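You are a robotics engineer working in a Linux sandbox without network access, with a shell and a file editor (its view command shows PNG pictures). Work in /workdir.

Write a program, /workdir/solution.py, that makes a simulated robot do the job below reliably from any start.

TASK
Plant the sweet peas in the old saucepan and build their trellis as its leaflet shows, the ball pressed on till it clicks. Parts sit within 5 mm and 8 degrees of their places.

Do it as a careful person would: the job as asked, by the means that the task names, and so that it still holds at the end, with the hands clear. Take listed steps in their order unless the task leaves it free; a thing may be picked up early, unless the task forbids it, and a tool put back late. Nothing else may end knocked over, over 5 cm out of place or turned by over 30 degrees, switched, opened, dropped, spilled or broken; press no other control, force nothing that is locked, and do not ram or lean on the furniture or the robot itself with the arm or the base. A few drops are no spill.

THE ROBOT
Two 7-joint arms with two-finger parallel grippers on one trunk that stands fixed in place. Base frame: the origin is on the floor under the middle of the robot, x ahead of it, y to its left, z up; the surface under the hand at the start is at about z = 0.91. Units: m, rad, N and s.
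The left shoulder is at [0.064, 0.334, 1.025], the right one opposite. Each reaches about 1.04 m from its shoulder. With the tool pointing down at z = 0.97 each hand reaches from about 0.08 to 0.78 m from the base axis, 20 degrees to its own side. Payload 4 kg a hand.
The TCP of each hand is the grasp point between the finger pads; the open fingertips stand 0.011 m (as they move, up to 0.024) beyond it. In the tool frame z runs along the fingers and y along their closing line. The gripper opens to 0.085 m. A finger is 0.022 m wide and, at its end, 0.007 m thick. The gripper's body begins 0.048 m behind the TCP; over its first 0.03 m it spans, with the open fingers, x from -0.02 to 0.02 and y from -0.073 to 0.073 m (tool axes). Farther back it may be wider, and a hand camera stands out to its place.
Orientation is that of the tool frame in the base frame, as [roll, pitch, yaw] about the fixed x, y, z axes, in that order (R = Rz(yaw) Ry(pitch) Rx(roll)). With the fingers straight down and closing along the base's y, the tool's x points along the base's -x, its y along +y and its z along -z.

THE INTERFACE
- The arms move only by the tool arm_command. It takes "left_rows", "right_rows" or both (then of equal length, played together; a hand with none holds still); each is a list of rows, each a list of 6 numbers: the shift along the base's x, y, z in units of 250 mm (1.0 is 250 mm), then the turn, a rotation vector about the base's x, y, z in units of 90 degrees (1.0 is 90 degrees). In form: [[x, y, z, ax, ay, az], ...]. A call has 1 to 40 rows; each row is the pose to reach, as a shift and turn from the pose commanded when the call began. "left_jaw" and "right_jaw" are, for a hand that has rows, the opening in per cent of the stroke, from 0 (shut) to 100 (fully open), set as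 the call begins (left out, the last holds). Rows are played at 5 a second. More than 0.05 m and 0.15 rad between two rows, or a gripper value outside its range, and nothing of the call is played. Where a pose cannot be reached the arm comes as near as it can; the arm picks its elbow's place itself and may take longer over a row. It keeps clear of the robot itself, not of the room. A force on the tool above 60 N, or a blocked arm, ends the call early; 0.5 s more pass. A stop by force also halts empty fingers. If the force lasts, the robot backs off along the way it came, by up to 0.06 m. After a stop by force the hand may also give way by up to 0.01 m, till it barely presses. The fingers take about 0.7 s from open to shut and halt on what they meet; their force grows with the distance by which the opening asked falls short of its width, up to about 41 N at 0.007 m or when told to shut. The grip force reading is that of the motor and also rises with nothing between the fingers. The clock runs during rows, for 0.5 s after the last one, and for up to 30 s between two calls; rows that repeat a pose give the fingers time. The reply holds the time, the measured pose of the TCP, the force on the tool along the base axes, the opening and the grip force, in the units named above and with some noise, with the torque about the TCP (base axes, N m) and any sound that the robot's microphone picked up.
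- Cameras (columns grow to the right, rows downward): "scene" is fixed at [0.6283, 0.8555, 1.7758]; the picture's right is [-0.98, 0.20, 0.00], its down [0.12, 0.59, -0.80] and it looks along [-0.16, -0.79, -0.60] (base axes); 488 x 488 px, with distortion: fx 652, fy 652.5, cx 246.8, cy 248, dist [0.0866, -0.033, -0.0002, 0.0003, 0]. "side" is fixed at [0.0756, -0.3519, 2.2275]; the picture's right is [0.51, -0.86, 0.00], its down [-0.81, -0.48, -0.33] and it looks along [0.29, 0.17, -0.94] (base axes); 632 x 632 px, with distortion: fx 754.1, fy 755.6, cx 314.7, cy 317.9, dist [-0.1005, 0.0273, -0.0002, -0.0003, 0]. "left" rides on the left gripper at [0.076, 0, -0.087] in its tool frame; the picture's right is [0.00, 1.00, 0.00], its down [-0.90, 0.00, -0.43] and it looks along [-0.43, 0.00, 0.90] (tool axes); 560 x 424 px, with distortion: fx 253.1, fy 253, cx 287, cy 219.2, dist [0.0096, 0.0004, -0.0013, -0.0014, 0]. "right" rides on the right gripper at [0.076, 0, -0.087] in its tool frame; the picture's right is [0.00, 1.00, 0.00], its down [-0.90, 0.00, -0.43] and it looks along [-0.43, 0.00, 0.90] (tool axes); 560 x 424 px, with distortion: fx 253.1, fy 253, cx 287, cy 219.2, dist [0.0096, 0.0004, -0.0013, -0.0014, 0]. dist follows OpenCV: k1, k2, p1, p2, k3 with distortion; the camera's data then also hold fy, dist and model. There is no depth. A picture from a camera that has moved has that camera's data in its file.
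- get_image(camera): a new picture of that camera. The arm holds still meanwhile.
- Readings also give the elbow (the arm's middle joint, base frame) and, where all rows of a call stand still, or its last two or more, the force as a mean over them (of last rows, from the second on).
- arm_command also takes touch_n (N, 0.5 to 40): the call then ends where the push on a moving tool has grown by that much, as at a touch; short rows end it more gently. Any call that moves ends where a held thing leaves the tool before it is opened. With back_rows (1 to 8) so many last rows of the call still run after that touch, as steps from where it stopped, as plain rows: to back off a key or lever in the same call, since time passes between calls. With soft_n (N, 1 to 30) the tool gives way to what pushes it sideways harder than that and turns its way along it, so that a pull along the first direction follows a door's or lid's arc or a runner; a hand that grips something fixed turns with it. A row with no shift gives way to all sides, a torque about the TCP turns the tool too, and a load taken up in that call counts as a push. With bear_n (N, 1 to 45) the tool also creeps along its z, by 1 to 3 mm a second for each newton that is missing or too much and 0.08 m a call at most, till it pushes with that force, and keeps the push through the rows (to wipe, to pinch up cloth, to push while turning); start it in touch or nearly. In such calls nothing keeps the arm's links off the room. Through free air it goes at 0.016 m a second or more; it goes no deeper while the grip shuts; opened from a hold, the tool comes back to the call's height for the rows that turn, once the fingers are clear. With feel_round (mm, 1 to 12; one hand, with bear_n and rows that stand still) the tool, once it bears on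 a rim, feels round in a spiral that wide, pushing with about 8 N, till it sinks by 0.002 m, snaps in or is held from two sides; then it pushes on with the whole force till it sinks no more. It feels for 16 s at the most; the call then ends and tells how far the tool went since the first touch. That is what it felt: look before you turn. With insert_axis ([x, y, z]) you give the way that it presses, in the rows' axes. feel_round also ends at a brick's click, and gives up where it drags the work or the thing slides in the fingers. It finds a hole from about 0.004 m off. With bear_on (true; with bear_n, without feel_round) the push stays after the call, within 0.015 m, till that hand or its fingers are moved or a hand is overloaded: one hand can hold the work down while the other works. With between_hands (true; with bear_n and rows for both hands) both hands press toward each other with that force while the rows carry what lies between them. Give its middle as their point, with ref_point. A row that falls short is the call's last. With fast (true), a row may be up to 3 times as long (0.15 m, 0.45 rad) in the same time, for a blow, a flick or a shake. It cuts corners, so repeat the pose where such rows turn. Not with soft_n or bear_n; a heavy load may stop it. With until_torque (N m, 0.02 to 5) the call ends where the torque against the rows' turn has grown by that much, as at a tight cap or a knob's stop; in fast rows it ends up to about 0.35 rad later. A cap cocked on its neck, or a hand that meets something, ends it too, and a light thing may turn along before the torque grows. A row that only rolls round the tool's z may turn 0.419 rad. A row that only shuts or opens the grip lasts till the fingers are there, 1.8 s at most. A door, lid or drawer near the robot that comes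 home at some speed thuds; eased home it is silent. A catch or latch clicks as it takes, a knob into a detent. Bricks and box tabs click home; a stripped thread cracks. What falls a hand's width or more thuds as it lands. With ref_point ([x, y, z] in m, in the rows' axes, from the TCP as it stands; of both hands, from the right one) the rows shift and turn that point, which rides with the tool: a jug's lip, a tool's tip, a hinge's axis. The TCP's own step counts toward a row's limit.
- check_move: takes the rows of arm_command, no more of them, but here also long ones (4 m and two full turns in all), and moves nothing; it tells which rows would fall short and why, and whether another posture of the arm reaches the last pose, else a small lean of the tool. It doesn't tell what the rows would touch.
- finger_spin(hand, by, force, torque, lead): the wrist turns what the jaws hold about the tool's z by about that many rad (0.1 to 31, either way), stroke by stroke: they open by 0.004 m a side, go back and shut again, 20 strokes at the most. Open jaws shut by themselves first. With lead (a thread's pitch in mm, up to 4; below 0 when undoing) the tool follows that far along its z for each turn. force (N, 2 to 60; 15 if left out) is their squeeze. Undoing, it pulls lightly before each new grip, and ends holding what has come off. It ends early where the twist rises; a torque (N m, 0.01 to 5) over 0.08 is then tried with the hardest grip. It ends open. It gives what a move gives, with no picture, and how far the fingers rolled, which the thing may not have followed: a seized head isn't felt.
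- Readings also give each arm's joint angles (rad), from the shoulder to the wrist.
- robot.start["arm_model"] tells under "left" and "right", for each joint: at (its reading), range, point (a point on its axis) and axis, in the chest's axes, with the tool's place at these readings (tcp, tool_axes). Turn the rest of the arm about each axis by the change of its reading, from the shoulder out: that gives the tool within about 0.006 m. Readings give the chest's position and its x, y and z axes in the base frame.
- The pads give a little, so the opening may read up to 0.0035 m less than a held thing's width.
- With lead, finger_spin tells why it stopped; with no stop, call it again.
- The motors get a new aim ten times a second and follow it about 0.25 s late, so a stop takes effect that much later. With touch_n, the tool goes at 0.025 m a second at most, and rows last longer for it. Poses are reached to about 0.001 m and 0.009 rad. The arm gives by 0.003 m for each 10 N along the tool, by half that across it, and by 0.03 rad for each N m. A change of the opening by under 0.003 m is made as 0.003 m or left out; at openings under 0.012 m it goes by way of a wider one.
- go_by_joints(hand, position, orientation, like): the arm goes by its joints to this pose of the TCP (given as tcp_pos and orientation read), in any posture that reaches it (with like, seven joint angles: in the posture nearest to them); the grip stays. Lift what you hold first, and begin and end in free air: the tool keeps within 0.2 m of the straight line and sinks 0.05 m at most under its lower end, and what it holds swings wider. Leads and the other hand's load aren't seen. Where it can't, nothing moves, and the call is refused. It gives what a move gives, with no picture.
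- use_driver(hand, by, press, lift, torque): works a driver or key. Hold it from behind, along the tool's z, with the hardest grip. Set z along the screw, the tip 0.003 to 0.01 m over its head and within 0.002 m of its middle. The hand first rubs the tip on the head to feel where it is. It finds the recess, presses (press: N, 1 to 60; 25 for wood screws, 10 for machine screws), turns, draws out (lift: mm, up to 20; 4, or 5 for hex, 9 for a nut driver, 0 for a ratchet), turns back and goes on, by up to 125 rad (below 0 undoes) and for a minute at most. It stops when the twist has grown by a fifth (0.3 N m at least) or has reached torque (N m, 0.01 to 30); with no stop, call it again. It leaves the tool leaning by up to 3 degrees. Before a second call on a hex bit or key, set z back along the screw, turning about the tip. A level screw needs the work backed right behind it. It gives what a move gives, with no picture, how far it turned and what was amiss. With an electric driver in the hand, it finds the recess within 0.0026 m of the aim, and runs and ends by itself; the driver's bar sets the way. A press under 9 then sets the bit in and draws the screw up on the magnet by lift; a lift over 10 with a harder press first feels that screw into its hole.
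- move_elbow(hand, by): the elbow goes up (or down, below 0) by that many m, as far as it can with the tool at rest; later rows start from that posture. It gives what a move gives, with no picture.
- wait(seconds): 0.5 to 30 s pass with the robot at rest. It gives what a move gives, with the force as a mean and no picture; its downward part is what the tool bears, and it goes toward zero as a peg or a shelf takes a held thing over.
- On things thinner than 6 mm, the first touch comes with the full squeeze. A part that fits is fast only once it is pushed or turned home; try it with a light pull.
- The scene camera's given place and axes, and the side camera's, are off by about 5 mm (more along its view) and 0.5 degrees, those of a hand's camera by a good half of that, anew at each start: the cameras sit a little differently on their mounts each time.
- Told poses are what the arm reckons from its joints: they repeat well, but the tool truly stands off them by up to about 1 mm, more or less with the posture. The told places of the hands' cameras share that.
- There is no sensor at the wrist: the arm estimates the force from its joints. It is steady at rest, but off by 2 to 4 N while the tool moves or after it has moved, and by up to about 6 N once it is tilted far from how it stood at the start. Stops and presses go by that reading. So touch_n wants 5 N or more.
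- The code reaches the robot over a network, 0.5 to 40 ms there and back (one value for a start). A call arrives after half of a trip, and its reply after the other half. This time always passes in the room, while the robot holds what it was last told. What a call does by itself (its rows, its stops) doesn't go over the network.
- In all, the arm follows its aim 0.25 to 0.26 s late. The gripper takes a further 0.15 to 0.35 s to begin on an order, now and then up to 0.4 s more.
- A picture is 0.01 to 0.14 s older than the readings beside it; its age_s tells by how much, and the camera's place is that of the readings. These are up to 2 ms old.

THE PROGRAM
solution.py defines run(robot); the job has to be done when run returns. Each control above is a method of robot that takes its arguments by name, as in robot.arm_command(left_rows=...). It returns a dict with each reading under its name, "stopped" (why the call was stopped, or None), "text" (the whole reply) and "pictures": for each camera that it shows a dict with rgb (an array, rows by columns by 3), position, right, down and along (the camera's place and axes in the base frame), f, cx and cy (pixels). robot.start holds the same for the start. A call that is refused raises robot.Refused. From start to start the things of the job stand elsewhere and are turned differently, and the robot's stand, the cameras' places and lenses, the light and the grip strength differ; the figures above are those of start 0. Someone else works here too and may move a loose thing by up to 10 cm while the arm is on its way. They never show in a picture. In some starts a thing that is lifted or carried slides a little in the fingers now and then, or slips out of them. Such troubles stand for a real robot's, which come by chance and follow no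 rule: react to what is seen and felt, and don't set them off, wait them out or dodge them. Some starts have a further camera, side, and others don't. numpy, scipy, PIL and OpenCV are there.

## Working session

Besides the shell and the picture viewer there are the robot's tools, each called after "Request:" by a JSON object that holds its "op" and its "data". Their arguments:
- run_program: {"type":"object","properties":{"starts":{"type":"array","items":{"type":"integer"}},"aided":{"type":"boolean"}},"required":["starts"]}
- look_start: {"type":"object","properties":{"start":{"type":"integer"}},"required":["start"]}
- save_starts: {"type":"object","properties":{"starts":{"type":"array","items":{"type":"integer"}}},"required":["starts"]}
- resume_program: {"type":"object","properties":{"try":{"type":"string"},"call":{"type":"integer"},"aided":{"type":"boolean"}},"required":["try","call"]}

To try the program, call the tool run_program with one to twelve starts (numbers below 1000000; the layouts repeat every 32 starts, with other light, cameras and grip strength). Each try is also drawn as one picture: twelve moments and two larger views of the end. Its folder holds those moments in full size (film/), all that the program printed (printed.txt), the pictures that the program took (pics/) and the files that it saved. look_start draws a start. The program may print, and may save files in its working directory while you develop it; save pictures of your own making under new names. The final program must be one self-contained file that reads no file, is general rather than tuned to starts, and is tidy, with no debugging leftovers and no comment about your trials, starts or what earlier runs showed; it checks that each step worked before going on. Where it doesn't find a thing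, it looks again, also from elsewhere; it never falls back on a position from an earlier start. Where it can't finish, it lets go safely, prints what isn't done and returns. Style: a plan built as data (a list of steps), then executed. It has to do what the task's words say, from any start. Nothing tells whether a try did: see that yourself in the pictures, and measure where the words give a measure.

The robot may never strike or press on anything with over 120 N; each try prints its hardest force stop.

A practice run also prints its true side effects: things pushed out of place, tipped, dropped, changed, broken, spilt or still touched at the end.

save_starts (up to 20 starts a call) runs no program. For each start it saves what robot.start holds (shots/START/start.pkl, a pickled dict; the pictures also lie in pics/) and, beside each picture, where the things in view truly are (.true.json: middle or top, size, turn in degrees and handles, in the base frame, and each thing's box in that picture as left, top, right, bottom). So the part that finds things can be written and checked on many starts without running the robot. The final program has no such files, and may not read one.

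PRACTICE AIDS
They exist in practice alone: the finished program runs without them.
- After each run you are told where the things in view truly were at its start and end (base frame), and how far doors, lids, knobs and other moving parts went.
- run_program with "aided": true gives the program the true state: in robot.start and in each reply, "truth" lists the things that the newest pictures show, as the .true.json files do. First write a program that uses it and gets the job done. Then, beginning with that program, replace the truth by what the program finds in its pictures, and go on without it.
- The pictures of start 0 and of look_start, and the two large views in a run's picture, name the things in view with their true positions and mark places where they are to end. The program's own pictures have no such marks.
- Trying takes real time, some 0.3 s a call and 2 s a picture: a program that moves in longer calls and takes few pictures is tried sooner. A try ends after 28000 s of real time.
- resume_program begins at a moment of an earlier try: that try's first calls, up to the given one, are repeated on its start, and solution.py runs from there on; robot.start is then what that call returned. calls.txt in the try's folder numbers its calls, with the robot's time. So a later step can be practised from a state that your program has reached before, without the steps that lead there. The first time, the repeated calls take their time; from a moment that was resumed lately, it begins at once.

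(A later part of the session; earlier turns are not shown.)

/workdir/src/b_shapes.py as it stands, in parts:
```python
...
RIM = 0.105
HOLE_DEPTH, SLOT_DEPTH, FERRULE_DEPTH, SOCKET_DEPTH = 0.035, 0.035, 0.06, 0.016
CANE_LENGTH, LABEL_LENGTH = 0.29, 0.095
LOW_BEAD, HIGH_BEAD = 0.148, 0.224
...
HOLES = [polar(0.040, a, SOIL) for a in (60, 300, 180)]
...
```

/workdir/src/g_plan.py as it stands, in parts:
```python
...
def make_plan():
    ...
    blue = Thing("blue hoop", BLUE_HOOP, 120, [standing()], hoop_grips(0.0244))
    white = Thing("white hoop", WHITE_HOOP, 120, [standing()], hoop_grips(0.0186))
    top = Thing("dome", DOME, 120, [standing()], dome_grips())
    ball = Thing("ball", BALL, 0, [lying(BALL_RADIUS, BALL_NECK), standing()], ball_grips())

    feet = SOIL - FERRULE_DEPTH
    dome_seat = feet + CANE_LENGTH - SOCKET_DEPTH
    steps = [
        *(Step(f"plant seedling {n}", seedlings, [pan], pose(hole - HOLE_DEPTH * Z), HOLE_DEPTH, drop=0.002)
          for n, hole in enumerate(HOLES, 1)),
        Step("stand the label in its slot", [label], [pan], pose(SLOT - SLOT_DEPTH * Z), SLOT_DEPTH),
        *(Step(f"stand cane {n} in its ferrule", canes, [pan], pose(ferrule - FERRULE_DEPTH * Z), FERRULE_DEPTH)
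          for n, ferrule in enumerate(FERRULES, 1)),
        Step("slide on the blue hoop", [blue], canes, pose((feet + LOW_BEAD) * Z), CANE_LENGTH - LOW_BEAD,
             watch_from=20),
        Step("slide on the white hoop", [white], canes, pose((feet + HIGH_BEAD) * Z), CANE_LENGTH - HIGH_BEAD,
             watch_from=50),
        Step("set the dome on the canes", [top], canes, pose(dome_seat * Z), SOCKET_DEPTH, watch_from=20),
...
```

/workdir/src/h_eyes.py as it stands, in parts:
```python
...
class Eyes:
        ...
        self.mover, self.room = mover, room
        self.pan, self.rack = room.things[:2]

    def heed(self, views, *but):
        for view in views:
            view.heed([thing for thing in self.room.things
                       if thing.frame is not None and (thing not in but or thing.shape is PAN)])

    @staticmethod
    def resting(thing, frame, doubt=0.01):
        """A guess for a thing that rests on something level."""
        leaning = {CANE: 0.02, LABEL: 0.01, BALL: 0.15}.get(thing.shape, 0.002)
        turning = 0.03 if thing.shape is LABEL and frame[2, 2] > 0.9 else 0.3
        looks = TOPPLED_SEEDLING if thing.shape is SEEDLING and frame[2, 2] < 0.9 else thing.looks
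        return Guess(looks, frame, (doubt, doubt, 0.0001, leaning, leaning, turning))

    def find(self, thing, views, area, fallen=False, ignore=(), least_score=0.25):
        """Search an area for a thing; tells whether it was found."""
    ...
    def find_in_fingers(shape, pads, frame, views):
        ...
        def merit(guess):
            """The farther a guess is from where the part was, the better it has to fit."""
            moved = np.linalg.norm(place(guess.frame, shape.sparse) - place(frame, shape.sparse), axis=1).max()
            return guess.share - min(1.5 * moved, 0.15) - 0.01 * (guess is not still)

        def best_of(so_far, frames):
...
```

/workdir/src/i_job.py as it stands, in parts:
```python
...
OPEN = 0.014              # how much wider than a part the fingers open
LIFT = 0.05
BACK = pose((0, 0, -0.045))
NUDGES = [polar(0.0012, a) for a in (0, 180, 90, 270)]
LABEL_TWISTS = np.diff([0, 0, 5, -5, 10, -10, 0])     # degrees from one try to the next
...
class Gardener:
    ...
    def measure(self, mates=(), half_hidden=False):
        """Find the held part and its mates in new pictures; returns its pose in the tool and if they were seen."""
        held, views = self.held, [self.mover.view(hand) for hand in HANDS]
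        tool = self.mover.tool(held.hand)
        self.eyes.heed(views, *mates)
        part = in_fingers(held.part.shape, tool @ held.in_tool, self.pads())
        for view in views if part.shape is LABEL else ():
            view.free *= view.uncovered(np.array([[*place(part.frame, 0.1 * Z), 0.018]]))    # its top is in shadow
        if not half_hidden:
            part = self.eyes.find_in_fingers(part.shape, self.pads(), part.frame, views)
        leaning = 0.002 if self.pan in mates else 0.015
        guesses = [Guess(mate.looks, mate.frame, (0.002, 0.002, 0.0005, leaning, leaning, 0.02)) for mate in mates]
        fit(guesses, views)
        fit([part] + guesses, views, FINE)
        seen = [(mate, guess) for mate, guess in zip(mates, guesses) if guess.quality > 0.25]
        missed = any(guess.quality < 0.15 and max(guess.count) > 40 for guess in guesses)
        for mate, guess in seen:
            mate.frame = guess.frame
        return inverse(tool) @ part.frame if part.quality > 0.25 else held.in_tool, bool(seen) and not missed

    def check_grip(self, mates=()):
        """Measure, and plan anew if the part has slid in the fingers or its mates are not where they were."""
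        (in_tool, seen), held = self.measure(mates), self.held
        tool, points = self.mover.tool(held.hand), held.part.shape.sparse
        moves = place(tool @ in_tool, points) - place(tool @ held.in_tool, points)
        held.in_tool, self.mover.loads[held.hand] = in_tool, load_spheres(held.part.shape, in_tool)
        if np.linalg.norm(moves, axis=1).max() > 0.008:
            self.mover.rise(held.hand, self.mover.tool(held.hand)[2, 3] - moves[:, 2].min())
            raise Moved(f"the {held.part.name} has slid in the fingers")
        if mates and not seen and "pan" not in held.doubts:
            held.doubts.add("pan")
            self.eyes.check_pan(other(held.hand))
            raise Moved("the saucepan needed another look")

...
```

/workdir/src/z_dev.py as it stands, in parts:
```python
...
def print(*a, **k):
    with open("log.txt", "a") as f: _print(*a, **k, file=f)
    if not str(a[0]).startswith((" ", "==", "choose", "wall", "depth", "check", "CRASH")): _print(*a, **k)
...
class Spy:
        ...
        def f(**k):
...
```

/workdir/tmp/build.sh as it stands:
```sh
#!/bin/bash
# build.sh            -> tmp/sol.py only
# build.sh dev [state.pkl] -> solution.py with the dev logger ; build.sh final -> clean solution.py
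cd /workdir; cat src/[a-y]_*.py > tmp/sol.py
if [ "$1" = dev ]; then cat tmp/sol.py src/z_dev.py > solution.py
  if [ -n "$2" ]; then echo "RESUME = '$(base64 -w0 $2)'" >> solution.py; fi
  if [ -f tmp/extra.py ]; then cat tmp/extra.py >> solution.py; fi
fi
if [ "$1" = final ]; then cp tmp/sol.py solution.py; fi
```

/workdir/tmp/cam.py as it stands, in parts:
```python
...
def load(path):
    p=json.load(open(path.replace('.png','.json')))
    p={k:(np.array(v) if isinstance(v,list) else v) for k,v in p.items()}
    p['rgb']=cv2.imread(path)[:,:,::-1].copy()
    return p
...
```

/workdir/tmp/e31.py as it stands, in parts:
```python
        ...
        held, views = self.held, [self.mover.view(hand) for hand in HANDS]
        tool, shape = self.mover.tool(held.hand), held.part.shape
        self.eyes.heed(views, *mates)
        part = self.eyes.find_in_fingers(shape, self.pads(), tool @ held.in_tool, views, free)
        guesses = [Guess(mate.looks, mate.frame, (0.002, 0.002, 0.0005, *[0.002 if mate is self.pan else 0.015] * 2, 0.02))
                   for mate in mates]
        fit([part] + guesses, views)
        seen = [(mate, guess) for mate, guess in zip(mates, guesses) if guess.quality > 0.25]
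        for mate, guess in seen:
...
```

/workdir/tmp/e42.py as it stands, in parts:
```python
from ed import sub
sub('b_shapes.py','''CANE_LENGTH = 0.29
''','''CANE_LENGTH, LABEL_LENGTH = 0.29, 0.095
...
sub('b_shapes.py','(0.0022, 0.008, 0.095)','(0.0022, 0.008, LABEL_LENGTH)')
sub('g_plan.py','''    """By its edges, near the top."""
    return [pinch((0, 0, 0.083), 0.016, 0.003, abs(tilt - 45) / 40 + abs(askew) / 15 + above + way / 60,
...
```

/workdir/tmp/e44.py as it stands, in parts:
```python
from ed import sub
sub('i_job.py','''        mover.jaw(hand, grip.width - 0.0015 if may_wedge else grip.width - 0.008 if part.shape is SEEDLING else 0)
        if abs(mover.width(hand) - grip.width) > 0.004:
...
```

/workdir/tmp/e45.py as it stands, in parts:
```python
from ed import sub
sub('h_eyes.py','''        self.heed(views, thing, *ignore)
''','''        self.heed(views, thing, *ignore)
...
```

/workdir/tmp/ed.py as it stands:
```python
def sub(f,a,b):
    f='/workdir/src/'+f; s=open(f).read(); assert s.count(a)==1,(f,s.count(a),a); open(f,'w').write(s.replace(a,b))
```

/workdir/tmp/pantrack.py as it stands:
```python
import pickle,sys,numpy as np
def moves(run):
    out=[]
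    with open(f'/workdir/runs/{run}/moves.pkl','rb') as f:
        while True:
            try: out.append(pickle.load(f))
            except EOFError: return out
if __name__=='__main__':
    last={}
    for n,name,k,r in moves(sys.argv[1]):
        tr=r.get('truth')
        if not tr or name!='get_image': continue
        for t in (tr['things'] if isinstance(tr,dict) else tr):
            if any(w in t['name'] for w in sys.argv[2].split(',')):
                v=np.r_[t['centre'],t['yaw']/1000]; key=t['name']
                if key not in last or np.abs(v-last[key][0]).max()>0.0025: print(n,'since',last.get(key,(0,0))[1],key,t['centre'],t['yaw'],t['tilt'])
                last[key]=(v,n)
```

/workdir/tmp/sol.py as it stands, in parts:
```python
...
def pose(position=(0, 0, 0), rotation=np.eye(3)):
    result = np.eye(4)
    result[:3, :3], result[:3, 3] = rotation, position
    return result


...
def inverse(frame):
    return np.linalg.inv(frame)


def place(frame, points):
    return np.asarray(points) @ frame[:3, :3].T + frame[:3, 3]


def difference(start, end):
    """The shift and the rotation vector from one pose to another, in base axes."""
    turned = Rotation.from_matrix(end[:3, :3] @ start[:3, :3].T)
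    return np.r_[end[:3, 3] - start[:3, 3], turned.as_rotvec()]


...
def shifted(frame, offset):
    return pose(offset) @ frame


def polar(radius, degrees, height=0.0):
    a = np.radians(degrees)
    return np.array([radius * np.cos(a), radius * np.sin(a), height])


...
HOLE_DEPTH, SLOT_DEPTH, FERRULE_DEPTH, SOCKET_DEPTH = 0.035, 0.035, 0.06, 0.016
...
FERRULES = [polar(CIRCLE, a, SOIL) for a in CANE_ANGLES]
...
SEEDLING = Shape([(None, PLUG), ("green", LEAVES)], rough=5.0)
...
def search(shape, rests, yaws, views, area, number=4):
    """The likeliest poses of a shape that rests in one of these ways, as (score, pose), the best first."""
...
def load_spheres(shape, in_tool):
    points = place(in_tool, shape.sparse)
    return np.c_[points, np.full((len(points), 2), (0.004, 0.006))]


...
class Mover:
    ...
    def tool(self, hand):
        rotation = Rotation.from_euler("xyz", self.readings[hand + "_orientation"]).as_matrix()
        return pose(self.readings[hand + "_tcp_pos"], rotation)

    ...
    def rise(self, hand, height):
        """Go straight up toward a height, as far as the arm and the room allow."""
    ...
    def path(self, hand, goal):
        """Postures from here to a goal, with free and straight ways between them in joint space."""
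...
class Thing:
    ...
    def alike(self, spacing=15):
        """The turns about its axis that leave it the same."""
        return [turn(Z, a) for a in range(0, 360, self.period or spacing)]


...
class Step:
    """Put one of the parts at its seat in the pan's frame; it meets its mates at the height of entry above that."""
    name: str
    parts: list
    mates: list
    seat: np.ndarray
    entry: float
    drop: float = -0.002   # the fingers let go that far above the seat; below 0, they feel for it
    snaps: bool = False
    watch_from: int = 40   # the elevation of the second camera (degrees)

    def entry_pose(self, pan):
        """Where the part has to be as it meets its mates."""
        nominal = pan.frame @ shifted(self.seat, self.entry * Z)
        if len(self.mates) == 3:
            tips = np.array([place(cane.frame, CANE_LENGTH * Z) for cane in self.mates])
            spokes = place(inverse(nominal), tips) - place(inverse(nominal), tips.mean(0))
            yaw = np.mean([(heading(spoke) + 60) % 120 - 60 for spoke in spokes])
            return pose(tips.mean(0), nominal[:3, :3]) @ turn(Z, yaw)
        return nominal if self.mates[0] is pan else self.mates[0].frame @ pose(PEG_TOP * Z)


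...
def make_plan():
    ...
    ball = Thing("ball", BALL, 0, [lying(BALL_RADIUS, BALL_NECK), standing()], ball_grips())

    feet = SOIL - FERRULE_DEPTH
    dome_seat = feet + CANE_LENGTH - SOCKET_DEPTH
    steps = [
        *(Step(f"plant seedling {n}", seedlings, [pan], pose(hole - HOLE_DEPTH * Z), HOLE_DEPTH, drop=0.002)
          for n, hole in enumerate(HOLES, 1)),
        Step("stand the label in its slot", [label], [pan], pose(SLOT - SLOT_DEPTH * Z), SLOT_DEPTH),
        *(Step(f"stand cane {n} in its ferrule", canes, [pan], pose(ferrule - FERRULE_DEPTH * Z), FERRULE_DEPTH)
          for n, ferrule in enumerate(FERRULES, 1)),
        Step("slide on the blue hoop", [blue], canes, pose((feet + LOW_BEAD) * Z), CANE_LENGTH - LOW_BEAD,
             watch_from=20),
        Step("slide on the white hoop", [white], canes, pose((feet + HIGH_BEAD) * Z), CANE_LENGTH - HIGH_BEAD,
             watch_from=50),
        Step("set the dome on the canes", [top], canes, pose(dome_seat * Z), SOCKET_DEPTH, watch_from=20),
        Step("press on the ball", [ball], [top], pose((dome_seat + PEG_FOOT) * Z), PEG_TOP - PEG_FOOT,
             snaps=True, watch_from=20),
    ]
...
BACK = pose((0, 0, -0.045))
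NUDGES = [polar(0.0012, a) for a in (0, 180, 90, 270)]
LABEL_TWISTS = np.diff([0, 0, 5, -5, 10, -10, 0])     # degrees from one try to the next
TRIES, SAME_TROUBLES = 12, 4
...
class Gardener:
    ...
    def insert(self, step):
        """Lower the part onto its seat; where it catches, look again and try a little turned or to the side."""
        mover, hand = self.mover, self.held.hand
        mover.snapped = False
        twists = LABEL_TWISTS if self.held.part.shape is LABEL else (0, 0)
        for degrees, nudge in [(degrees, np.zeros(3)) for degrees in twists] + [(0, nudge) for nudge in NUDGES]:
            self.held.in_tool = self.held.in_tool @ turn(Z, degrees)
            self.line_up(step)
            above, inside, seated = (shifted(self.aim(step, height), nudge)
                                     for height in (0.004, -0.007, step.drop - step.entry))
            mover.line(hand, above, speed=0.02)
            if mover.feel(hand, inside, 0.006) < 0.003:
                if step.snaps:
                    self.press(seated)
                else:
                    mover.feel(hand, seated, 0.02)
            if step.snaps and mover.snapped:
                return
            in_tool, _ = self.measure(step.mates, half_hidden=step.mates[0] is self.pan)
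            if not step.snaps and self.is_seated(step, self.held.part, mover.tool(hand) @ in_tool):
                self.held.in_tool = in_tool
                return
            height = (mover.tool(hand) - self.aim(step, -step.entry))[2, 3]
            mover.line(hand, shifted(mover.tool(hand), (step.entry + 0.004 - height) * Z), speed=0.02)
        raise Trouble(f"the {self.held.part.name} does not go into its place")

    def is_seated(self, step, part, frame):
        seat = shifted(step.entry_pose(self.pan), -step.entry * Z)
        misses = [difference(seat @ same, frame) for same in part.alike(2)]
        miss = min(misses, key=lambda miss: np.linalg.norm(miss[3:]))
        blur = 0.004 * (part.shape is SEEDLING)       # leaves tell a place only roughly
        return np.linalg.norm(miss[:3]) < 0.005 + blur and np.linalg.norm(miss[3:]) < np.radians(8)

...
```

```bash
cd /workdir/runs; grep -av "^  fit\|mates" 034_start133/log.txt | awk '/== label/{c++} c==1' | awk '/choose/{n=0} {n++; print}' | grep -a "choose\|grip #\|== " | cut -c1-150 | head -40; grep -a "_measure.*CANE" 034_start133/log.txt | cut -c1-160 | head -24
```

```text
== label done at call 188 t 267 cpu 44
choose cane 3 right aside False leeway 0 w 0.008 tilt 60 az 0 above 0 at [ 0.5566 -0.2679  0.9151]
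  grip #204 moved 2.3 mytilt 0 cane 3: err[-0.6 1.2 1.8] true z[1.046, 1.336] tilt 0 yaw -74.0 (mine -74.2)
  grip #207 moved 0.7 mytilt 0 cane 3: err[-0.7 1.0 1.8] true z[0.994, 1.284] tilt 0 yaw -74.0 (mine -73.8)
  grip #213 moved 1.4 mytilt 1 cane 3: err[-0.5 1.4 0.9] true z[0.925, 1.215] tilt 1 yaw -74.0 (mine -73.8)
== cane 3 done at call 218 t 302 cpu 47
choose cane 2 right aside False leeway 0 w 0.008 tilt 60 az 0 above 0 at [ 0.5504 -0.3166  0.9151]
  grip #239 moved 2.5 mytilt 0 cane 2: err[-0.6 2.4 0.4] true z[1.046, 1.336] tilt 1 yaw -45.0 (mine -45.0)
  grip #242 moved 1.4 mytilt 0 cane 2: err[-0.9 2.4 1.2] true z[0.995, 1.285] tilt 0 yaw -45.0 (mine -44.9)
  grip #248 moved 1.4 mytilt 0 cane 2: err[-1.4 -0.0 1.7] true z[0.932, 1.222] tilt 1 yaw -45.0 (mine -44.9)
  grip #252 moved 2.5 mytilt 1 cane 2: err[-0.4 1.9 1.2] true z[0.994, 1.285] tilt 1 yaw -45.0 (mine -45.0)
  grip #255 moved 0.6 mytilt 0 cane 2: err[-0.6 2.0 1.1] true z[0.995, 1.285] tilt 1 yaw -45.0 (mine -45.1)
  grip #258 moved 0.6 mytilt 0 cane 2: err[-1.0 2.3 1.3] true z[0.994, 1.284] tilt 0 yaw -45.0 (mine -45.4)
  grip #263 moved 1.4 mytilt 0 cane 2: err[-0.6 2.0 0.9] true z[0.985, 1.275] tilt 0 yaw -45.0 (mine -45.7)
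  grip #267 moved 1.9 mytilt 1 cane 2: err[-0.2 2.1 1.3] true z[0.994, 1.285] tilt 0 yaw -45.0 (mine -45.6)
  grip #270 moved 1.3 mytilt 1 cane 2: err[-0.7 1.9 1.4] true z[0.994, 1.285] tilt 1 yaw -45.0 (mine -45.8)
  grip #276 moved 2.7 mytilt 1 cane 2: err[-1.4 0.1 2.0] true z[0.935, 1.226] tilt 1 yaw -45.0 (mine -46.0)
  grip #280 moved 2.3 mytilt 1 cane 2: err[-0.4 1.7 1.3] true z[0.994, 1.285] tilt 1 yaw -45.0 (mine -45.6)
  grip #283 moved 0.4 mytilt 0 cane 2: err[-0.6 2.6 0.8] true z[0.994, 1.284] tilt 1 yaw -46.0 (mine -46.3)
  grip #289 moved 3.4 mytilt 1 cane 2: err[-1.4 0.9 2.2] true z[0.945, 1.236] tilt 1 yaw -47.0 (mine -47.1)
  grip #293 moved 2.1 mytilt 1 cane 2: err[-0.8 1.7 0.9] true z[0.994, 1.284] tilt 1 yaw -47.0 (mine -47.2)
  grip #298 moved 3.9 mytilt 1 cane 2: err[-0.9 0.6 1.4] true z[0.925, 1.215] tilt 0 yaw -47.0 (mine -47.5)
== cane 2 done at call 303 t 390 cpu 58
choose cane 1 right aside False leeway 0 w 0.008 tilt 45 az 0 above 0 at [ 0.543  -0.3665  0.9152]
  grip #320 moved 3.0 mytilt 0 cane 1: err[-1.4 0.3 2.2] true z[1.045, 1.335] tilt 0 yaw -74.0 (mine -73.9)
  grip #323 moved 0.8 mytilt 0 cane 1: err[-0.4 0.8 2.0] true z[0.993, 1.283] tilt 0 yaw -74.0 (mine -74.3)
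  grip #329 moved 1.2 mytilt 0 cane 1: err[-1.0 0.9 1.7] true z[0.925, 1.215] tilt 1 yaw -74.0 (mine -74.5)
== cane 1 done at call 334 t 428 cpu 62
choose blue hoop left aside False leeway 0 w 0.0244 tilt 50 az -90 above 1 at [0.5406 0.1306 0.9099]
  grip #357 moved 1.8 mytilt 0 blue hoop: err[-0.8 0.2 1.2] true z[1.251, 1.269] tilt 1 yaw -90.0 (mine -89.7)
  grip #360 moved 0.5 mytilt 0 blue hoop: err[0.0 0.2 0.1] true z[1.226, 1.243] tilt 0 yaw -90.0 (mine -89.8)
  grip #366 moved 0.9 mytilt 0 blue hoop: err[-0.8 -0.1 -0.5] true z[1.075, 1.091] tilt 0 yaw -90.0 (mine -89.5)
== blue hoop done at call 371 t 483 cpu 72
choose white hoop right aside False leeway 0 w 0.0186 tilt 50 az 90 above 1 at [ 0.3143 -0.4121  0.9097]
  grip #397 moved 2.6 mytilt 0 white hoop: err[1.0 -0.2 -0.6] true z[1.251, 1.268] tilt 0 yaw -90.0 (mine 30.9)
  grip #400 moved 0.5 mytilt 0 white hoop: err[0.5 0.6 -1.1] true z[1.227, 1.244] tilt 0 yaw -90.0 (mine 30.3)
  grip #405 moved 1.4 mytilt 0 white hoop: err[0.7 -0.1 -1.0] true z[1.15, 1.166] tilt 0 yaw -90.0 (mine 30.8)
== white hoop done at call 410 t 547 cpu 84
choose dome left aside False leeway 0 w 0.007 tilt 45 az 180 above 0 at [0.3211 0.0982 0.91  ]
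  grip #441 moved 1.2 mytilt 0 dome: err[24.4 14.2 1.3] true z[1.25, 1.327] tilt 0 yaw 151.0 (mine -209.1)
  fit 204_measure_88: CANE [0.0 -0.1 0.3|-0.0 -0.1 -0.0] 129/142,235/257; SMALL_MARKS [0.2 -0.6 -0.2|-0.0 0.0 -0.1] 42/44,0/0
  fit 207_measure_97: CANE [-0.0 -0.0 0.0|-0.0 0.0 -0.0] 158/187,241/263; SMALL_MARKS [0.1 -0.1 -0.2|-0.0 0.0 -0.0] 33/41,0/0
  fit 213_measure_98: CANE [-1.0 0.7 -0.7|0.3 0.4 -0.0] 104/146,197/245; SMALL_MARKS [-0.4 0.1 0.3|-0.0 -0.0 0.2] 30/40,37/47
  fit 239_measure_112: CANE [0.2 0.5 -0.1|0.1 -0.0 -0.1] 150/171,193/254; SMALL_MARKS [-0.0 -0.5 -0.1|0.0 0.0 -0.1] 20/23,0/0
  fit 242_measure_121: CANE [0.0 -0.1 -0.0|0.0 -0.0 -0.0] 121/187,208/247; SMALL_MARKS [-0.2 0.1 -0.0|0.0 0.0 0.0] 12/19,0/0
  fit 248_measure_122: CANE [-0.7 -1.0 0.6|0.0 0.1 -0.1] 58/113,187/254; SMALL_MARKS [0.7 0.3 -0.0|-0.0 0.0 -0.0] 12/23,52/72
  fit 252_measure_131: CANE [0.1 0.2 -0.0|0.1 -0.0 -0.1] 111/185,210/250; SMALL_MARKS [-0.3 -0.3 -0.0|0.0 0.0 -0.0] 14/23,0/0
  fit 255_measure_140: CANE [-0.0 -0.1 0.0|-0.0 -0.0 -0.1] 119/187,200/229; SMALL_MARKS [0.0 -0.2 -0.1|0.0 0.0 0.1] 16/22,0/0
  fit 258_measure_149: CANE [0.1 0.0 0.0|0.0 -0.0 -0.1] 116/185,205/238; SMALL_MARKS [-0.1 -0.2 -0.1|0.0 0.0 0.1] 13/19,0/0
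  fit 263_measure_150: CANE [-1.0 -0.9 -0.2|-0.2 0.2 -0.1] 100/169,194/240; SMALL_MARKS [-0.1 -0.3 -0.0|0.0 0.0 0.3] 12/17,0/0
  fit 267_measure_159: CANE [0.0 0.0 -0.0|-0.0 -0.0 -0.1] 115/184,210/247; SMALL_MARKS [-0.2 -0.1 -0.1|0.0 0.0 -0.0] 13/17,0/0
  fit 270_measure_168: CANE [0.0 -0.1 -0.0|0.0 -0.0 -0.0] 120/186,214/254; SMALL_MARKS [-0.0 -0.0 -0.1|0.0 0.0 -0.1] 11/17,0/0
  fit 276_measure_169: CANE [-1.1 0.9 0.3|0.7 0.2 -0.2] 67/118,201/260; SMALL_MARKS [0.2 0.3 0.2|-0.0 -0.0 -0.0] 13/24,54/71
  fit 280_measure_178: CANE [0.0 0.1 -0.0|-0.0 -0.0 -0.1] 111/185,203/231; SMALL_MARKS [-0.4 -0.4 -0.0|0.0 0.0 -0.0] 15/23,0/0
  fit 283_measure_187: CANE [-0.0 0.0 0.0|0.0 0.0 -0.1] 119/186,207/240; SMALL_MARKS [0.1 -0.3 -0.0|0.0 0.0 0.1] 14/21,0/0
  fit 289_measure_188: CANE [0.5 -0.0 0.6|0.6 -0.4 -0.0] 85/137,192/247; SMALL_MARKS [0.4 0.4 0.2|0.0 -0.0 0.1] 11/19,34/56
  fit 293_measure_197: CANE [0.0 0.0 -0.0|0.0 -0.0 -0.1] 117/186,198/241; SMALL_MARKS [-0.3 -0.2 -0.0|0.0 0.0 -0.1] 14/20,0/0
  fit 298_measure_198: CANE [-2.0 -3.2 0.7|-0.7 0.7 -0.1] 46/96,178/242; SMALL_MARKS [0.5 0.4 0.1|-0.0 -0.0 0.0] 11/20,52/72
  fit 320_measure_212: CANE [-0.1 -0.3 0.3|-0.0 -0.0 0.1] 123/156,231/260; SMALL_MARKS [-0.2 -0.2 -0.2|0.0 -0.0 0.0] 35/39,12/13
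  fit 323_measure_221: CANE [0.4 -0.2 -0.3|-0.0 -0.0 0.1] 109/153,221/259; SMALL_MARKS [-0.0 0.0 -0.1|-0.0 -0.0 -0.0] 28/37,42/50
  fit 329_measure_222: CANE [-1.2 -0.2 -0.1|-0.0 0.3 -0.0] 45/85,146/179; SMALL_MARKS [-0.0 -0.0 0.1|-0.0 -0.0 0.0] 32/40,35/46
  fit 357_measure_245: BLUE_HOOP [-0.2 -0.3 0.6|-0.0 -0.0 -0.0] 548/576,385/410; CANE [-0.1 0.1 -0.2|-0.1 0.1 0.0] 75/96,81/81; CANE [-0.0 0.1 -0.0|0.2 -0.0 0.0
  fit 360_measure_262: BLUE_HOOP [-0.0 -0.3 0.6|-0.0 -0.0 -0.0] 551/582,393/421; CANE [-0.1 0.3 -0.2|-0.0 0.1 0.0] 85/113,79/81; CANE [0.2 0.2 -0.0|0.2 -0.1 0.0
  fit 366_measure_279: BLUE_HOOP [-0.1 -0.1 0.1|0.0 0.0 0.0] 502/575,139/156; CANE [0.1 0.0 -0.1|-0.1 0.0 -0.0] 186/263,54/56; CANE [-0.2 0.0 -0.0|0.1 0.0 0.0] 
```

```bash
cd /workdir/tmp; cat > e46.py <<'E'
from ed import sub
sub('i_job.py','NUDGES = [polar(0.0012, a) for a in (0, 180, 90, 270)]\n','')
sub('i_job.py','''        for degrees, nudge in [(degrees, np.zeros(3)) for degrees in twists] + [(0, nudge) for nudge in NUDGES]:
''','''        nudges = [polar(step.nudge, a) for a in (90, 270, 0, 180)]
        for degrees, nudge in [(degrees, np.zeros(3)) for degrees in twists] + [(0, nudge) for nudge in nudges]:
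''')
sub('i_job.py','''        seat = shifted(step.entry_pose(self.pan), -step.entry * Z)
        misses = [difference(seat @ same, frame) for same in part.alike(2)]
''','''        seat, middle = shifted(step.entry_pose(self.pan), -step.entry * Z), pose(part.shape.middle[2] * Z)
        misses = [difference(seat @ same @ middle, frame @ middle) for same in part.alike(2)]
''')
sub('g_plan.py','''    snaps: bool = False
''','''    nudge: float = 0.0012  # how far to a side it is tried where it catches
    snaps: bool = False
''')
sub('g_plan.py','''pose(ferrule - FERRULE_DEPTH * Z), FERRULE_DEPTH)
          for n, ferrule in enumerate(FERRULES, 1)),''','''pose(ferrule - FERRULE_DEPTH * Z), FERRULE_DEPTH,
               nudge=0.002) for n, ferrule in enumerate(FERRULES, 1)),''')
E
python e46.py; cd ..; bash tmp/build.sh dev; awk 'length>120{print FILENAME": "FNR}' src/[a-y]_*.py; python -m pyflakes tmp/sol.py 2>&1 | head; grep -av "^  fit\|mates" runs/042_start259/log.txt | grep -a -B8 -A14 "slipped out" | cut -c1-170
```

```text
python3.13: No module named pyflakes
  #114 t177 r arm touch=8 p[ 0.5214 -0.2254  1.0613] F[-0.6  0.1 -1.1] w0.0452 g0  
   True seedling 3: err[1.3 0.7 1.1] true z[0.95, 1.032] tilt 0 yaw -164.0 (mine -105.0)
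== seedling 3 done at call 116 t 177 cpu 34
choose seedling 1 right aside False leeway 0 w 0.038 tilt 0 az 0 above 0 at [ 0.361  -0.2995  0.91  ]
  #117 t180 r arm jaw=61 p[ 0.5215 -0.2255  1.061 ] F[-0.5  0.1 -1.1] w0.0520 g0  
  #124 t190 r arm touch=8 p[ 0.361  -0.2998  0.971 ] F[ 1.  -0.6  1.8] w0.0520 g0  
  #125 t191 r arm jaw=35 p[ 0.361  -0.2997  0.9712] F[ 0.7 -0.8  1.8] w0.0376 g18  
  #126 t193 r arm  p[ 0.3613 -0.3004  1.0205] F[-0.3  1.1  0.1] w0.0308 g0 stopped in row 7 (right hand): the held thing left the tool 
The seedling 1 has slipped out of the fingers.
  #128 t195 r arm jaw=52 p[ 0.3612 -0.3004  1.0217] F[-0.7  0.6 -0.4] w0.0448 g0  
  #129 t196 r arm touch=8 p[ 0.3612 -0.3004  1.0217] F[-0.6  0.6 -0.4] w0.0448 g0  
   False seedling 1: err[0.9 0.1 0.0] true z[0.91, 0.992] tilt 0 yaw 2.0 (mine -90.2)
== seedling 1 done at call 140 t 212 cpu 38
choose seedling 1 right aside False leeway 0 w 0.038 tilt 0 az 0 above 0 at [ 0.3618 -0.2979  0.91  ]
  #141 t214 r arm jaw=61 p[ 0.3611 -0.1845  1.1251] F[ 0.7 -2.2  1.6] w0.0528 g0  
  #146 t221 r arm touch=8 p[ 0.3613 -0.2983  0.971 ] F[ 1.6 -0.4  1.7] w0.0528 g0  
  #147 t223 r arm jaw=35 p[ 0.3612 -0.2983  0.9711] F[ 1.7 -0.3  1.7] w0.0376 g18  
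  #153 t230 l arm jaw=100 p[0.4846 0.0377 1.0781] F[-1.5  1.1 -0.7] w0.0852 g0  
  grip #157 moved 4.0 mytilt 0 seedling 1: err[0.9 1.7 3.4] true z[1.045, 1.127] tilt 0 yaw 18.0 (mine -75.0)
  grip #160 moved 1.9 mytilt 0 seedling 1: err[2.1 2.7 3.8] true z[0.991, 1.073] tilt 1 yaw 18.0 (mine -75.0)
  grip #163 moved 2.5 mytilt 0 seedling 1: err[3.2 3.6 6.2] true z[0.991, 1.073] tilt 1 yaw 18.0 (mine -75.1)
  grip #166 moved 1.6 mytilt 0 seedling 1: err[3.3 4.7 7.3] true z[0.989, 1.071] tilt 1 yaw 18.0 (mine -75.0)
  #168 t243 r arm touch=6 p[ 0.46   -0.1943  1.0333] F[4.4 3.9 3.5] w0.0376 g19  
```

```bash
cd /workdir/tmp; cat > t47.py <<'E'
import glob,re,os,collections,sys,numpy as np
R=[]
for d in sorted(sum([glob.glob(f'/workdir/runs/{p}_start*') for p in sys.argv[1:]],[])):
    run=os.path.basename(d); seq=[]
    for l in open(d+'/log.txt'):
        if l.startswith('choose'): seq=[]; on='seedling' in l; done=False
        m=re.search(r'grip #\d+ moved (\S+) mytilt \d+ seedling \d: err\[(.*?)\] true z.* tilt (\d+)',l)
        if m and not done: seq.append((float(m[1]),np.array(m[2].split(),float),int(m[3])))
        if 'touch=6' in l and seq and not done: done=True; R.append((run,seq))
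a=np.array([[np.linalg.norm(s[0][1][:2]),np.linalg.norm(s[-1][1][:2]),s[-1][1][2],len(s),s[0][0]] for _,s in R])
print(len(a)); print('first lat, last lat, last z, n, first moved'); print(np.percentile(a,[5,50,90,97,100],axis=0).round(1))
for (run,s),r in zip(R,a):
    if r[1]>2.6: print(run,[(m,e.tolist(),t) for m,e,t in s])
E
python t47.py 030 034 036 037 040 042 | cut -c1-220
```

```text
174
first lat, last lat, last z, n, first moved
[[ 0.3  0.4 -3.2  2.   0.7]
 [ 1.2  1.7 -0.5  2.   1.9]
 [ 2.8  3.9  3.   3.   4.2]
 [ 5.1  4.9  4.8  4.   5.9]
 [ 6.6  7.   7.3  5.   7. ]]
030_start34 [(6.3, [1.3, -4.9, -2.3], 1), (1.4, [1.3, -4.1, -2.0], 1)]
030_start40 [(1.5, [0.4, -1.5, -0.7], 0), (1.8, [1.7, -2.0, -1.2], 0)]
030_start41 [(4.2, [1.6, -3.3, -2.6], 0), (0.4, [0.8, -2.4, -2.5], 1), (3.5, [1.8, -3.9, -5.3], 1), (1.1, [1.9, -4.0, -3.4], 2)]
030_start41 [(1.9, [1.4, -2.4, -0.5], 0), (2.0, [2.3, -3.7, -1.0], 1), (0.6, [1.4, -4.3, -1.4], 1)]
030_start67 [(5.1, [3.4, -2.9, -3.0], 0), (1.7, [3.5, -2.8, -1.4], 1)]
030_start68 [(3.7, [1.2, 2.4, 4.1], 0), (2.4, [1.6, 3.9, 4.6], 0)]
030_start69 [(3.6, [1.4, -1.9, -2.4], 0), (0.5, [1.3, -2.3, -1.6], 1)]
030_start70 [(2.6, [-1.9, 2.2, 0.0], 0), (0.8, [-1.9, 2.2, -0.1], 0)]
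030_start70 [(2.8, [1.3, -1.9, 2.7], 1), (0.8, [1.6, -2.2, 2.7], 1)]
030_start71 [(1.9, [-0.6, -2.0, -0.8], 1), (1.1, [-0.4, -3.0, -1.3], 1)]
030_start71 [(2.1, [0.8, -1.3, -0.5], 0), (3.5, [0.5, -4.0, -2.8], 0), (0.4, [0.7, -3.5, -1.6], 1)]
034_start128 [(2.5, [-1.2, -0.6, 2.4], 0), (1.8, [-2.5, -1.2, 3.7], 1), (0.9, [-3.1, -1.6, 3.9], 1)]
034_start129 [(4.9, [-1.9, 1.9, 3.4], 0), (2.1, [-0.5, 0.7, 4.0], 1), (2.5, [-0.3, -1.9, 3.4], 1), (1.7, [0.5, -2.8, 4.4], 0), (1.1, [0.7, -3.0, 4.0], 1)]
034_start130 [(4.3, [0.5, -3.3, -1.3], 0), (1.1, [1.4, -2.5, -0.3], 2)]
034_start134 [(3.9, [1.0, -1.9, 3.0], 0), (2.1, [1.6, -3.7, 4.6], 0), (1.0, [1.9, -3.3, 4.9], 1)]
034_start135 [(3.7, [0.1, -0.0, -1.4], 0), (2.6, [-1.3, 0.1, -2.0], 2), (2.0, [-2.7, 0.3, -1.7], 3), (0.7, [-2.6, 0.1, -1.3], 4)]
034_start136 [(2.0, [-2.4, -0.1, 0.2], 0), (2.2, [-2.5, -0.9, -1.7], 0)]
034_start139 [(4.0, [-3.2, 0.8, 0.1], 0), (1.5, [-4.6, 0.6, -0.5], 1)]
034_start139 [(1.9, [-2.1, -0.0, 1.0], 0), (0.9, [-2.6, 0.3, 0.4], 0)]
034_start140 [(7.0, [3.4, -5.7, -4.4], 0), (0.7, [3.6, -4.6, -3.3], 1)]
034_start140 [(6.0, [3.6, -4.0, -2.9], 0), (1.9, [2.8, -2.5, -1.2], 1), (1.4, [1.4, -2.2, -0.2], 1)]
034_start99 [(6.3, [-2.8, -4.8, -4.0], 0), (1.0, [-2.5, -4.5, -3.8], 1)]
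036_start193 [(3.5, [0.4, -0.5, 2.5], 0), (1.7, [1.3, -2.1, 3.9], 0), (1.1, [0.9, -3.0, 5.5], 1)]
036_start196 [(2.1, [-1.6, -1.4, 0.8], 0), (2.8, [-2.9, -2.1, -2.2], 0), (1.2, [-2.5, -1.8, -1.7], 1)]
036_start199 [(1.3, [0.9, -0.3, -0.6], 0), (1.7, [2.8, -0.5, -1.4], 0), (0.6, [2.9, -0.5, -1.1], 0)]
036_start202 [(2.1, [1.3, 1.1, 0.3], 0), (2.1, [2.8, 2.4, -1.2], 1), (1.0, [2.9, 2.8, -2.1], 1)]
036_start204 [(6.0, [2.5, -4.3, -2.5], 0), (0.9, [2.5, -3.6, -2.9], 1)]
036_start205 [(1.4, [-0.6, -0.1, -0.7], 0), (5.9, [1.7, -3.5, -4.5], 0), (0.4, [2.1, -4.0, -4.8], 1)]
036_start207 [(5.5, [3.4, 0.9, -3.5], 0), (0.5, [3.2, 0.8, -3.2], 1)]
037_start229 [(0.8, [-0.3, -0.5, 0.5], 0), (2.0, [0.8, -2.1, -0.8], 0), (1.7, [0.4, -2.7, -1.6], 0)]
040_start226 [(3.5, [1.9, -3.3, 0.5], 1), (1.9, [2.3, -3.5, -1.2], 1)]
040_start227 [(2.2, [-1.9, 0.8, -1.4], 0), (0.8, [-2.7, 1.2, -0.7], 0)]
040_start231 [(4.7, [-2.0, -1.5, -1.8], 0), (1.2, [-3.0, -1.6, -2.1], 1)]
040_start237 [(1.8, [-0.0, -2.2, -0.7], 0), (1.0, [0.9, -3.2, -1.7], 0)]
040_start237 [(0.7, [0.2, -1.0, -0.7], 0), (5.4, [0.9, -5.0, -3.7], 1), (2.0, [-0.3, -6.7, -3.6], 1), (0.8, [-0.1, -7.0, -4.1], 1)]
042_start256 [(2.0, [0.8, -0.9, 2.2], 0), (3.4, [2.1, -1.9, -0.4], 0)]
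042_start256 [(1.6, [1.9, -1.3, -1.1], 0), (1.7, [2.2, -1.9, -2.0], 1)]
042_start257 [(2.4, [-0.5, -0.3, 2.9], 0), (2.3, [0.6, -2.2, 3.7], 1), (2.6, [1.4, -3.8, 5.8], 1), (1.2, [2.0, -4.6, 6.3], 1)]
042_start258 [(3.4, [0.6, -2.0, 0.3], 0), (2.3, [0.2, -2.5, -2.1], 0), (0.6, [0.8, -2.7, -1.8], 2)]
042_start259 [(4.0, [0.9, 1.7, 3.4], 0), (1.9, [2.1, 2.7, 3.8], 1), (2.5, [3.2, 3.6, 6.2], 1), (1.6, [3.3, 4.7, 7.3], 1)]
042_start261 [(1.9, [0.8, -1.4, -0.4], 0), (1.0, [0.8, -2.2, -1.3], 1), (0.6, [1.7, -2.7, -1.2], 1)]
042_start261 [(4.9, [1.2, -2.2, -3.6], 0), (0.6, [1.6, -2.6, -2.8], 1)]
042_start262 [(2.2, [-2.7, 2.1, -1.1], 0), (0.8, [-2.9, 2.7, -0.5], 0)]
042_start262 [(3.5, [0.9, -2.3, 3.9], 0), (2.9, [2.0, -2.6, 0.5], 0)]
042_start265 [(4.6, [-5.2, -0.0, -2.4], 0), (1.6, [-4.1, -0.3, -1.3], 0), (0.9, [-3.9, -0.8, -1.3], 0)]
042_start268 [(6.1, [2.5, -5.4, -3.7], 0), (1.1, [3.3, -4.7, -3.6], 1)]
042_start270 [(1.6, [-0.1, 0.2, 1.0], 0), (2.8, [-1.6, 0.4, 2.7], 0), (1.5, [-2.1, 1.5, 4.4], 1), (0.7, [-2.9, 2.0, 4.7], 1)]
```

```bash
cd /workdir/tmp; cat > t48.py <<'E'
import glob,re,os,pickle,sys,numpy as np
from pantrack import moves
R=[]
for d in sorted(sum([glob.glob(f'/workdir/runs/{p}_start*') for p in sys.argv[1:]],[])):
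    run=os.path.basename(d); M={m[0]:m for m in moves(run)}; first=False
    for l in open(d+'/log.txt'):
        if l.startswith('choose'): first='seedling' in l
        m=re.match(r'  fit (\d+)_best_of_(\d+): SEEDLING',l)
        if m and first:
            first=False; n=int(m[1]); f=pickle.load(open(f'{d}/fit_{m[1]}_best_of_{m[2]}.pkl','rb'))['before'][0][1]
            tr=M[n][3].get('truth'); tr=tr['things'] if isinstance(tr,dict) else tr
            mid=f[:3,3]+0.041*f[:3,2]
            c=min((np.array(t['centre']) for t in tr if 'seedling' in t['name']),key=lambda c:np.linalg.norm(c-mid))
            R.append(1000*(mid-c))
R=np.array(R); a=np.c_[np.linalg.norm(R[:,:2],axis=1),R[:,2]]
print(len(a)); print(np.percentile(a,[0,5,50,90,97,100],axis=0).round(1).T)
E
python t48.py 030 034 036 037 040 042
```

```text
174
[[ 0.   0.3  0.8  1.4  1.6  3. ]
 [-1.3 -0.9  0.1  0.9  1.1  3.1]]
```

```bash
cd /workdir/tmp; cat > e47.py <<'E'
from ed import sub
sub('b_shapes.py','''    @staticmethod
    def skin(corners):''','''    def moves(self, before, after):
        """How far the shape moves between two poses, where it moves the most."""
        return np.linalg.norm(place(after, self.sparse) - place(before, self.sparse), axis=1).max()

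    @staticmethod
    def skin(corners):''')
sub('h_eyes.py','''            moved = np.linalg.norm(place(guess.frame, shape.sparse) - place(frame, shape.sparse), axis=1).max()
            return guess.share - min(1.5 * moved, 0.15) - 0.01 * (guess is not still)
''','''            return guess.share - min(1.5 * shape.moves(frame, guess.frame), 0.15) - 0.01 * (guess is not still)
''')
sub('i_job.py','''        return inverse(tool) @ part.frame if part.quality > 0.25 else held.in_tool, bool(seen) and not missed
''','''        vague = part.shape is SEEDLING and part.shape.moves(tool @ held.in_tool, part.frame) < SLIDE
        in_tool = held.in_tool if vague or part.quality < 0.25 else inverse(tool) @ part.frame
        return in_tool, bool(seen) and not missed
''')
sub('i_job.py','''        tool, points = self.mover.tool(held.hand), held.part.shape.sparse
        moves = place(tool @ in_tool, points) - place(tool @ held.in_tool, points)
        held.in_tool, self.mover.loads[held.hand] = in_tool, load_spheres(held.part.shape, in_tool)
        if np.linalg.norm(moves, axis=1).max() > 0.008:
            self.mover.rise(held.hand, self.mover.tool(held.hand)[2, 3] - moves[:, 2].min())
''','''        tool, shape = self.mover.tool(held.hand), held.part.shape
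        before, after = tool @ held.in_tool, tool @ in_tool
        held.in_tool, self.mover.loads[held.hand] = in_tool, load_spheres(shape, in_tool)
        if shape.moves(before, after) > SLIDE:
            sunk = (place(before, shape.sparse) - place(after, shape.sparse))[:, 2].max()
            self.mover.rise(held.hand, tool[2, 3] + sunk)
''')
sub('i_job.py','LIFT = 0.05\n','LIFT = 0.05\nSLIDE = 0.008             # a slide in the fingers that calls for a new plan; leaves do not tell a smaller one\n')
sub('g_plan.py','''HOLE_DEPTH, drop=0.002)
          for n, hole in enumerate(HOLES, 1)),''','''HOLE_DEPTH,
               drop=0.002, nudge=0.003) for n, hole in enumerate(HOLES, 1)),''')
E
python e47.py; cd ..; bash tmp/build.sh dev; awk 'length>120{print FILENAME": "FNR}' src/[a-y]_*.py; cd tmp; OMP_NUM_THREADS=1 timeout 300 python fake.py 12 | cut -c1-150
```

```text
== 12 wall -0.499 back 0.663
survey cpu 6.2 sim 69 calls 34
plant seedling 1               [right aside 0 lee 0 w 0.038 tilt 0 cost 0.0] cpu 3.0 sim 31 calls 21
plant seedling 2               [right aside 0 lee 0 w 0.038 tilt 0 cost 0.0] cpu 3.0 sim 25 calls 18
plant seedling 3               [right aside 0 lee 0 w 0.038 tilt 0 cost 0.0] cpu 3.4 sim 26 calls 19
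stand the label in its slot    [right aside 0 lee 0 w 0.016 tilt 44 cost 0.0] cpu 1.8 sim 36 calls 25
stand cane 1 in its ferrule    [right aside 0 lee 0 w 0.008 tilt 60 cost 0.2] cpu 2.4 sim 27 calls 18
stand cane 2 in its ferrule    [right aside 0 lee 0 w 0.008 tilt 60 cost 0.2] cpu 2.6 sim 29 calls 20
stand cane 3 in its ferrule    [right aside 0 lee 0 w 0.008 tilt 60 cost 0.2] cpu 1.8 sim 27 calls 18
slide on the blue hoop         [left aside 0 lee 0 w 0.0244 tilt 50 cost 0.0] cpu 2.3 sim 40 calls 25
slide on the white hoop        [right aside 0 lee 0 w 0.007 tilt 20 cost 1.0] cpu 3.3 sim 42 calls 24
set the dome on the canes      [left aside 0 lee 0 w 0.007 tilt 45 cost 0.0] cpu 3.3 sim 48 calls 30
press on the ball              [right aside 0 lee 0 w 0.03 tilt 88 cost 0.9] cpu 4.4 sim 33 calls 22
```

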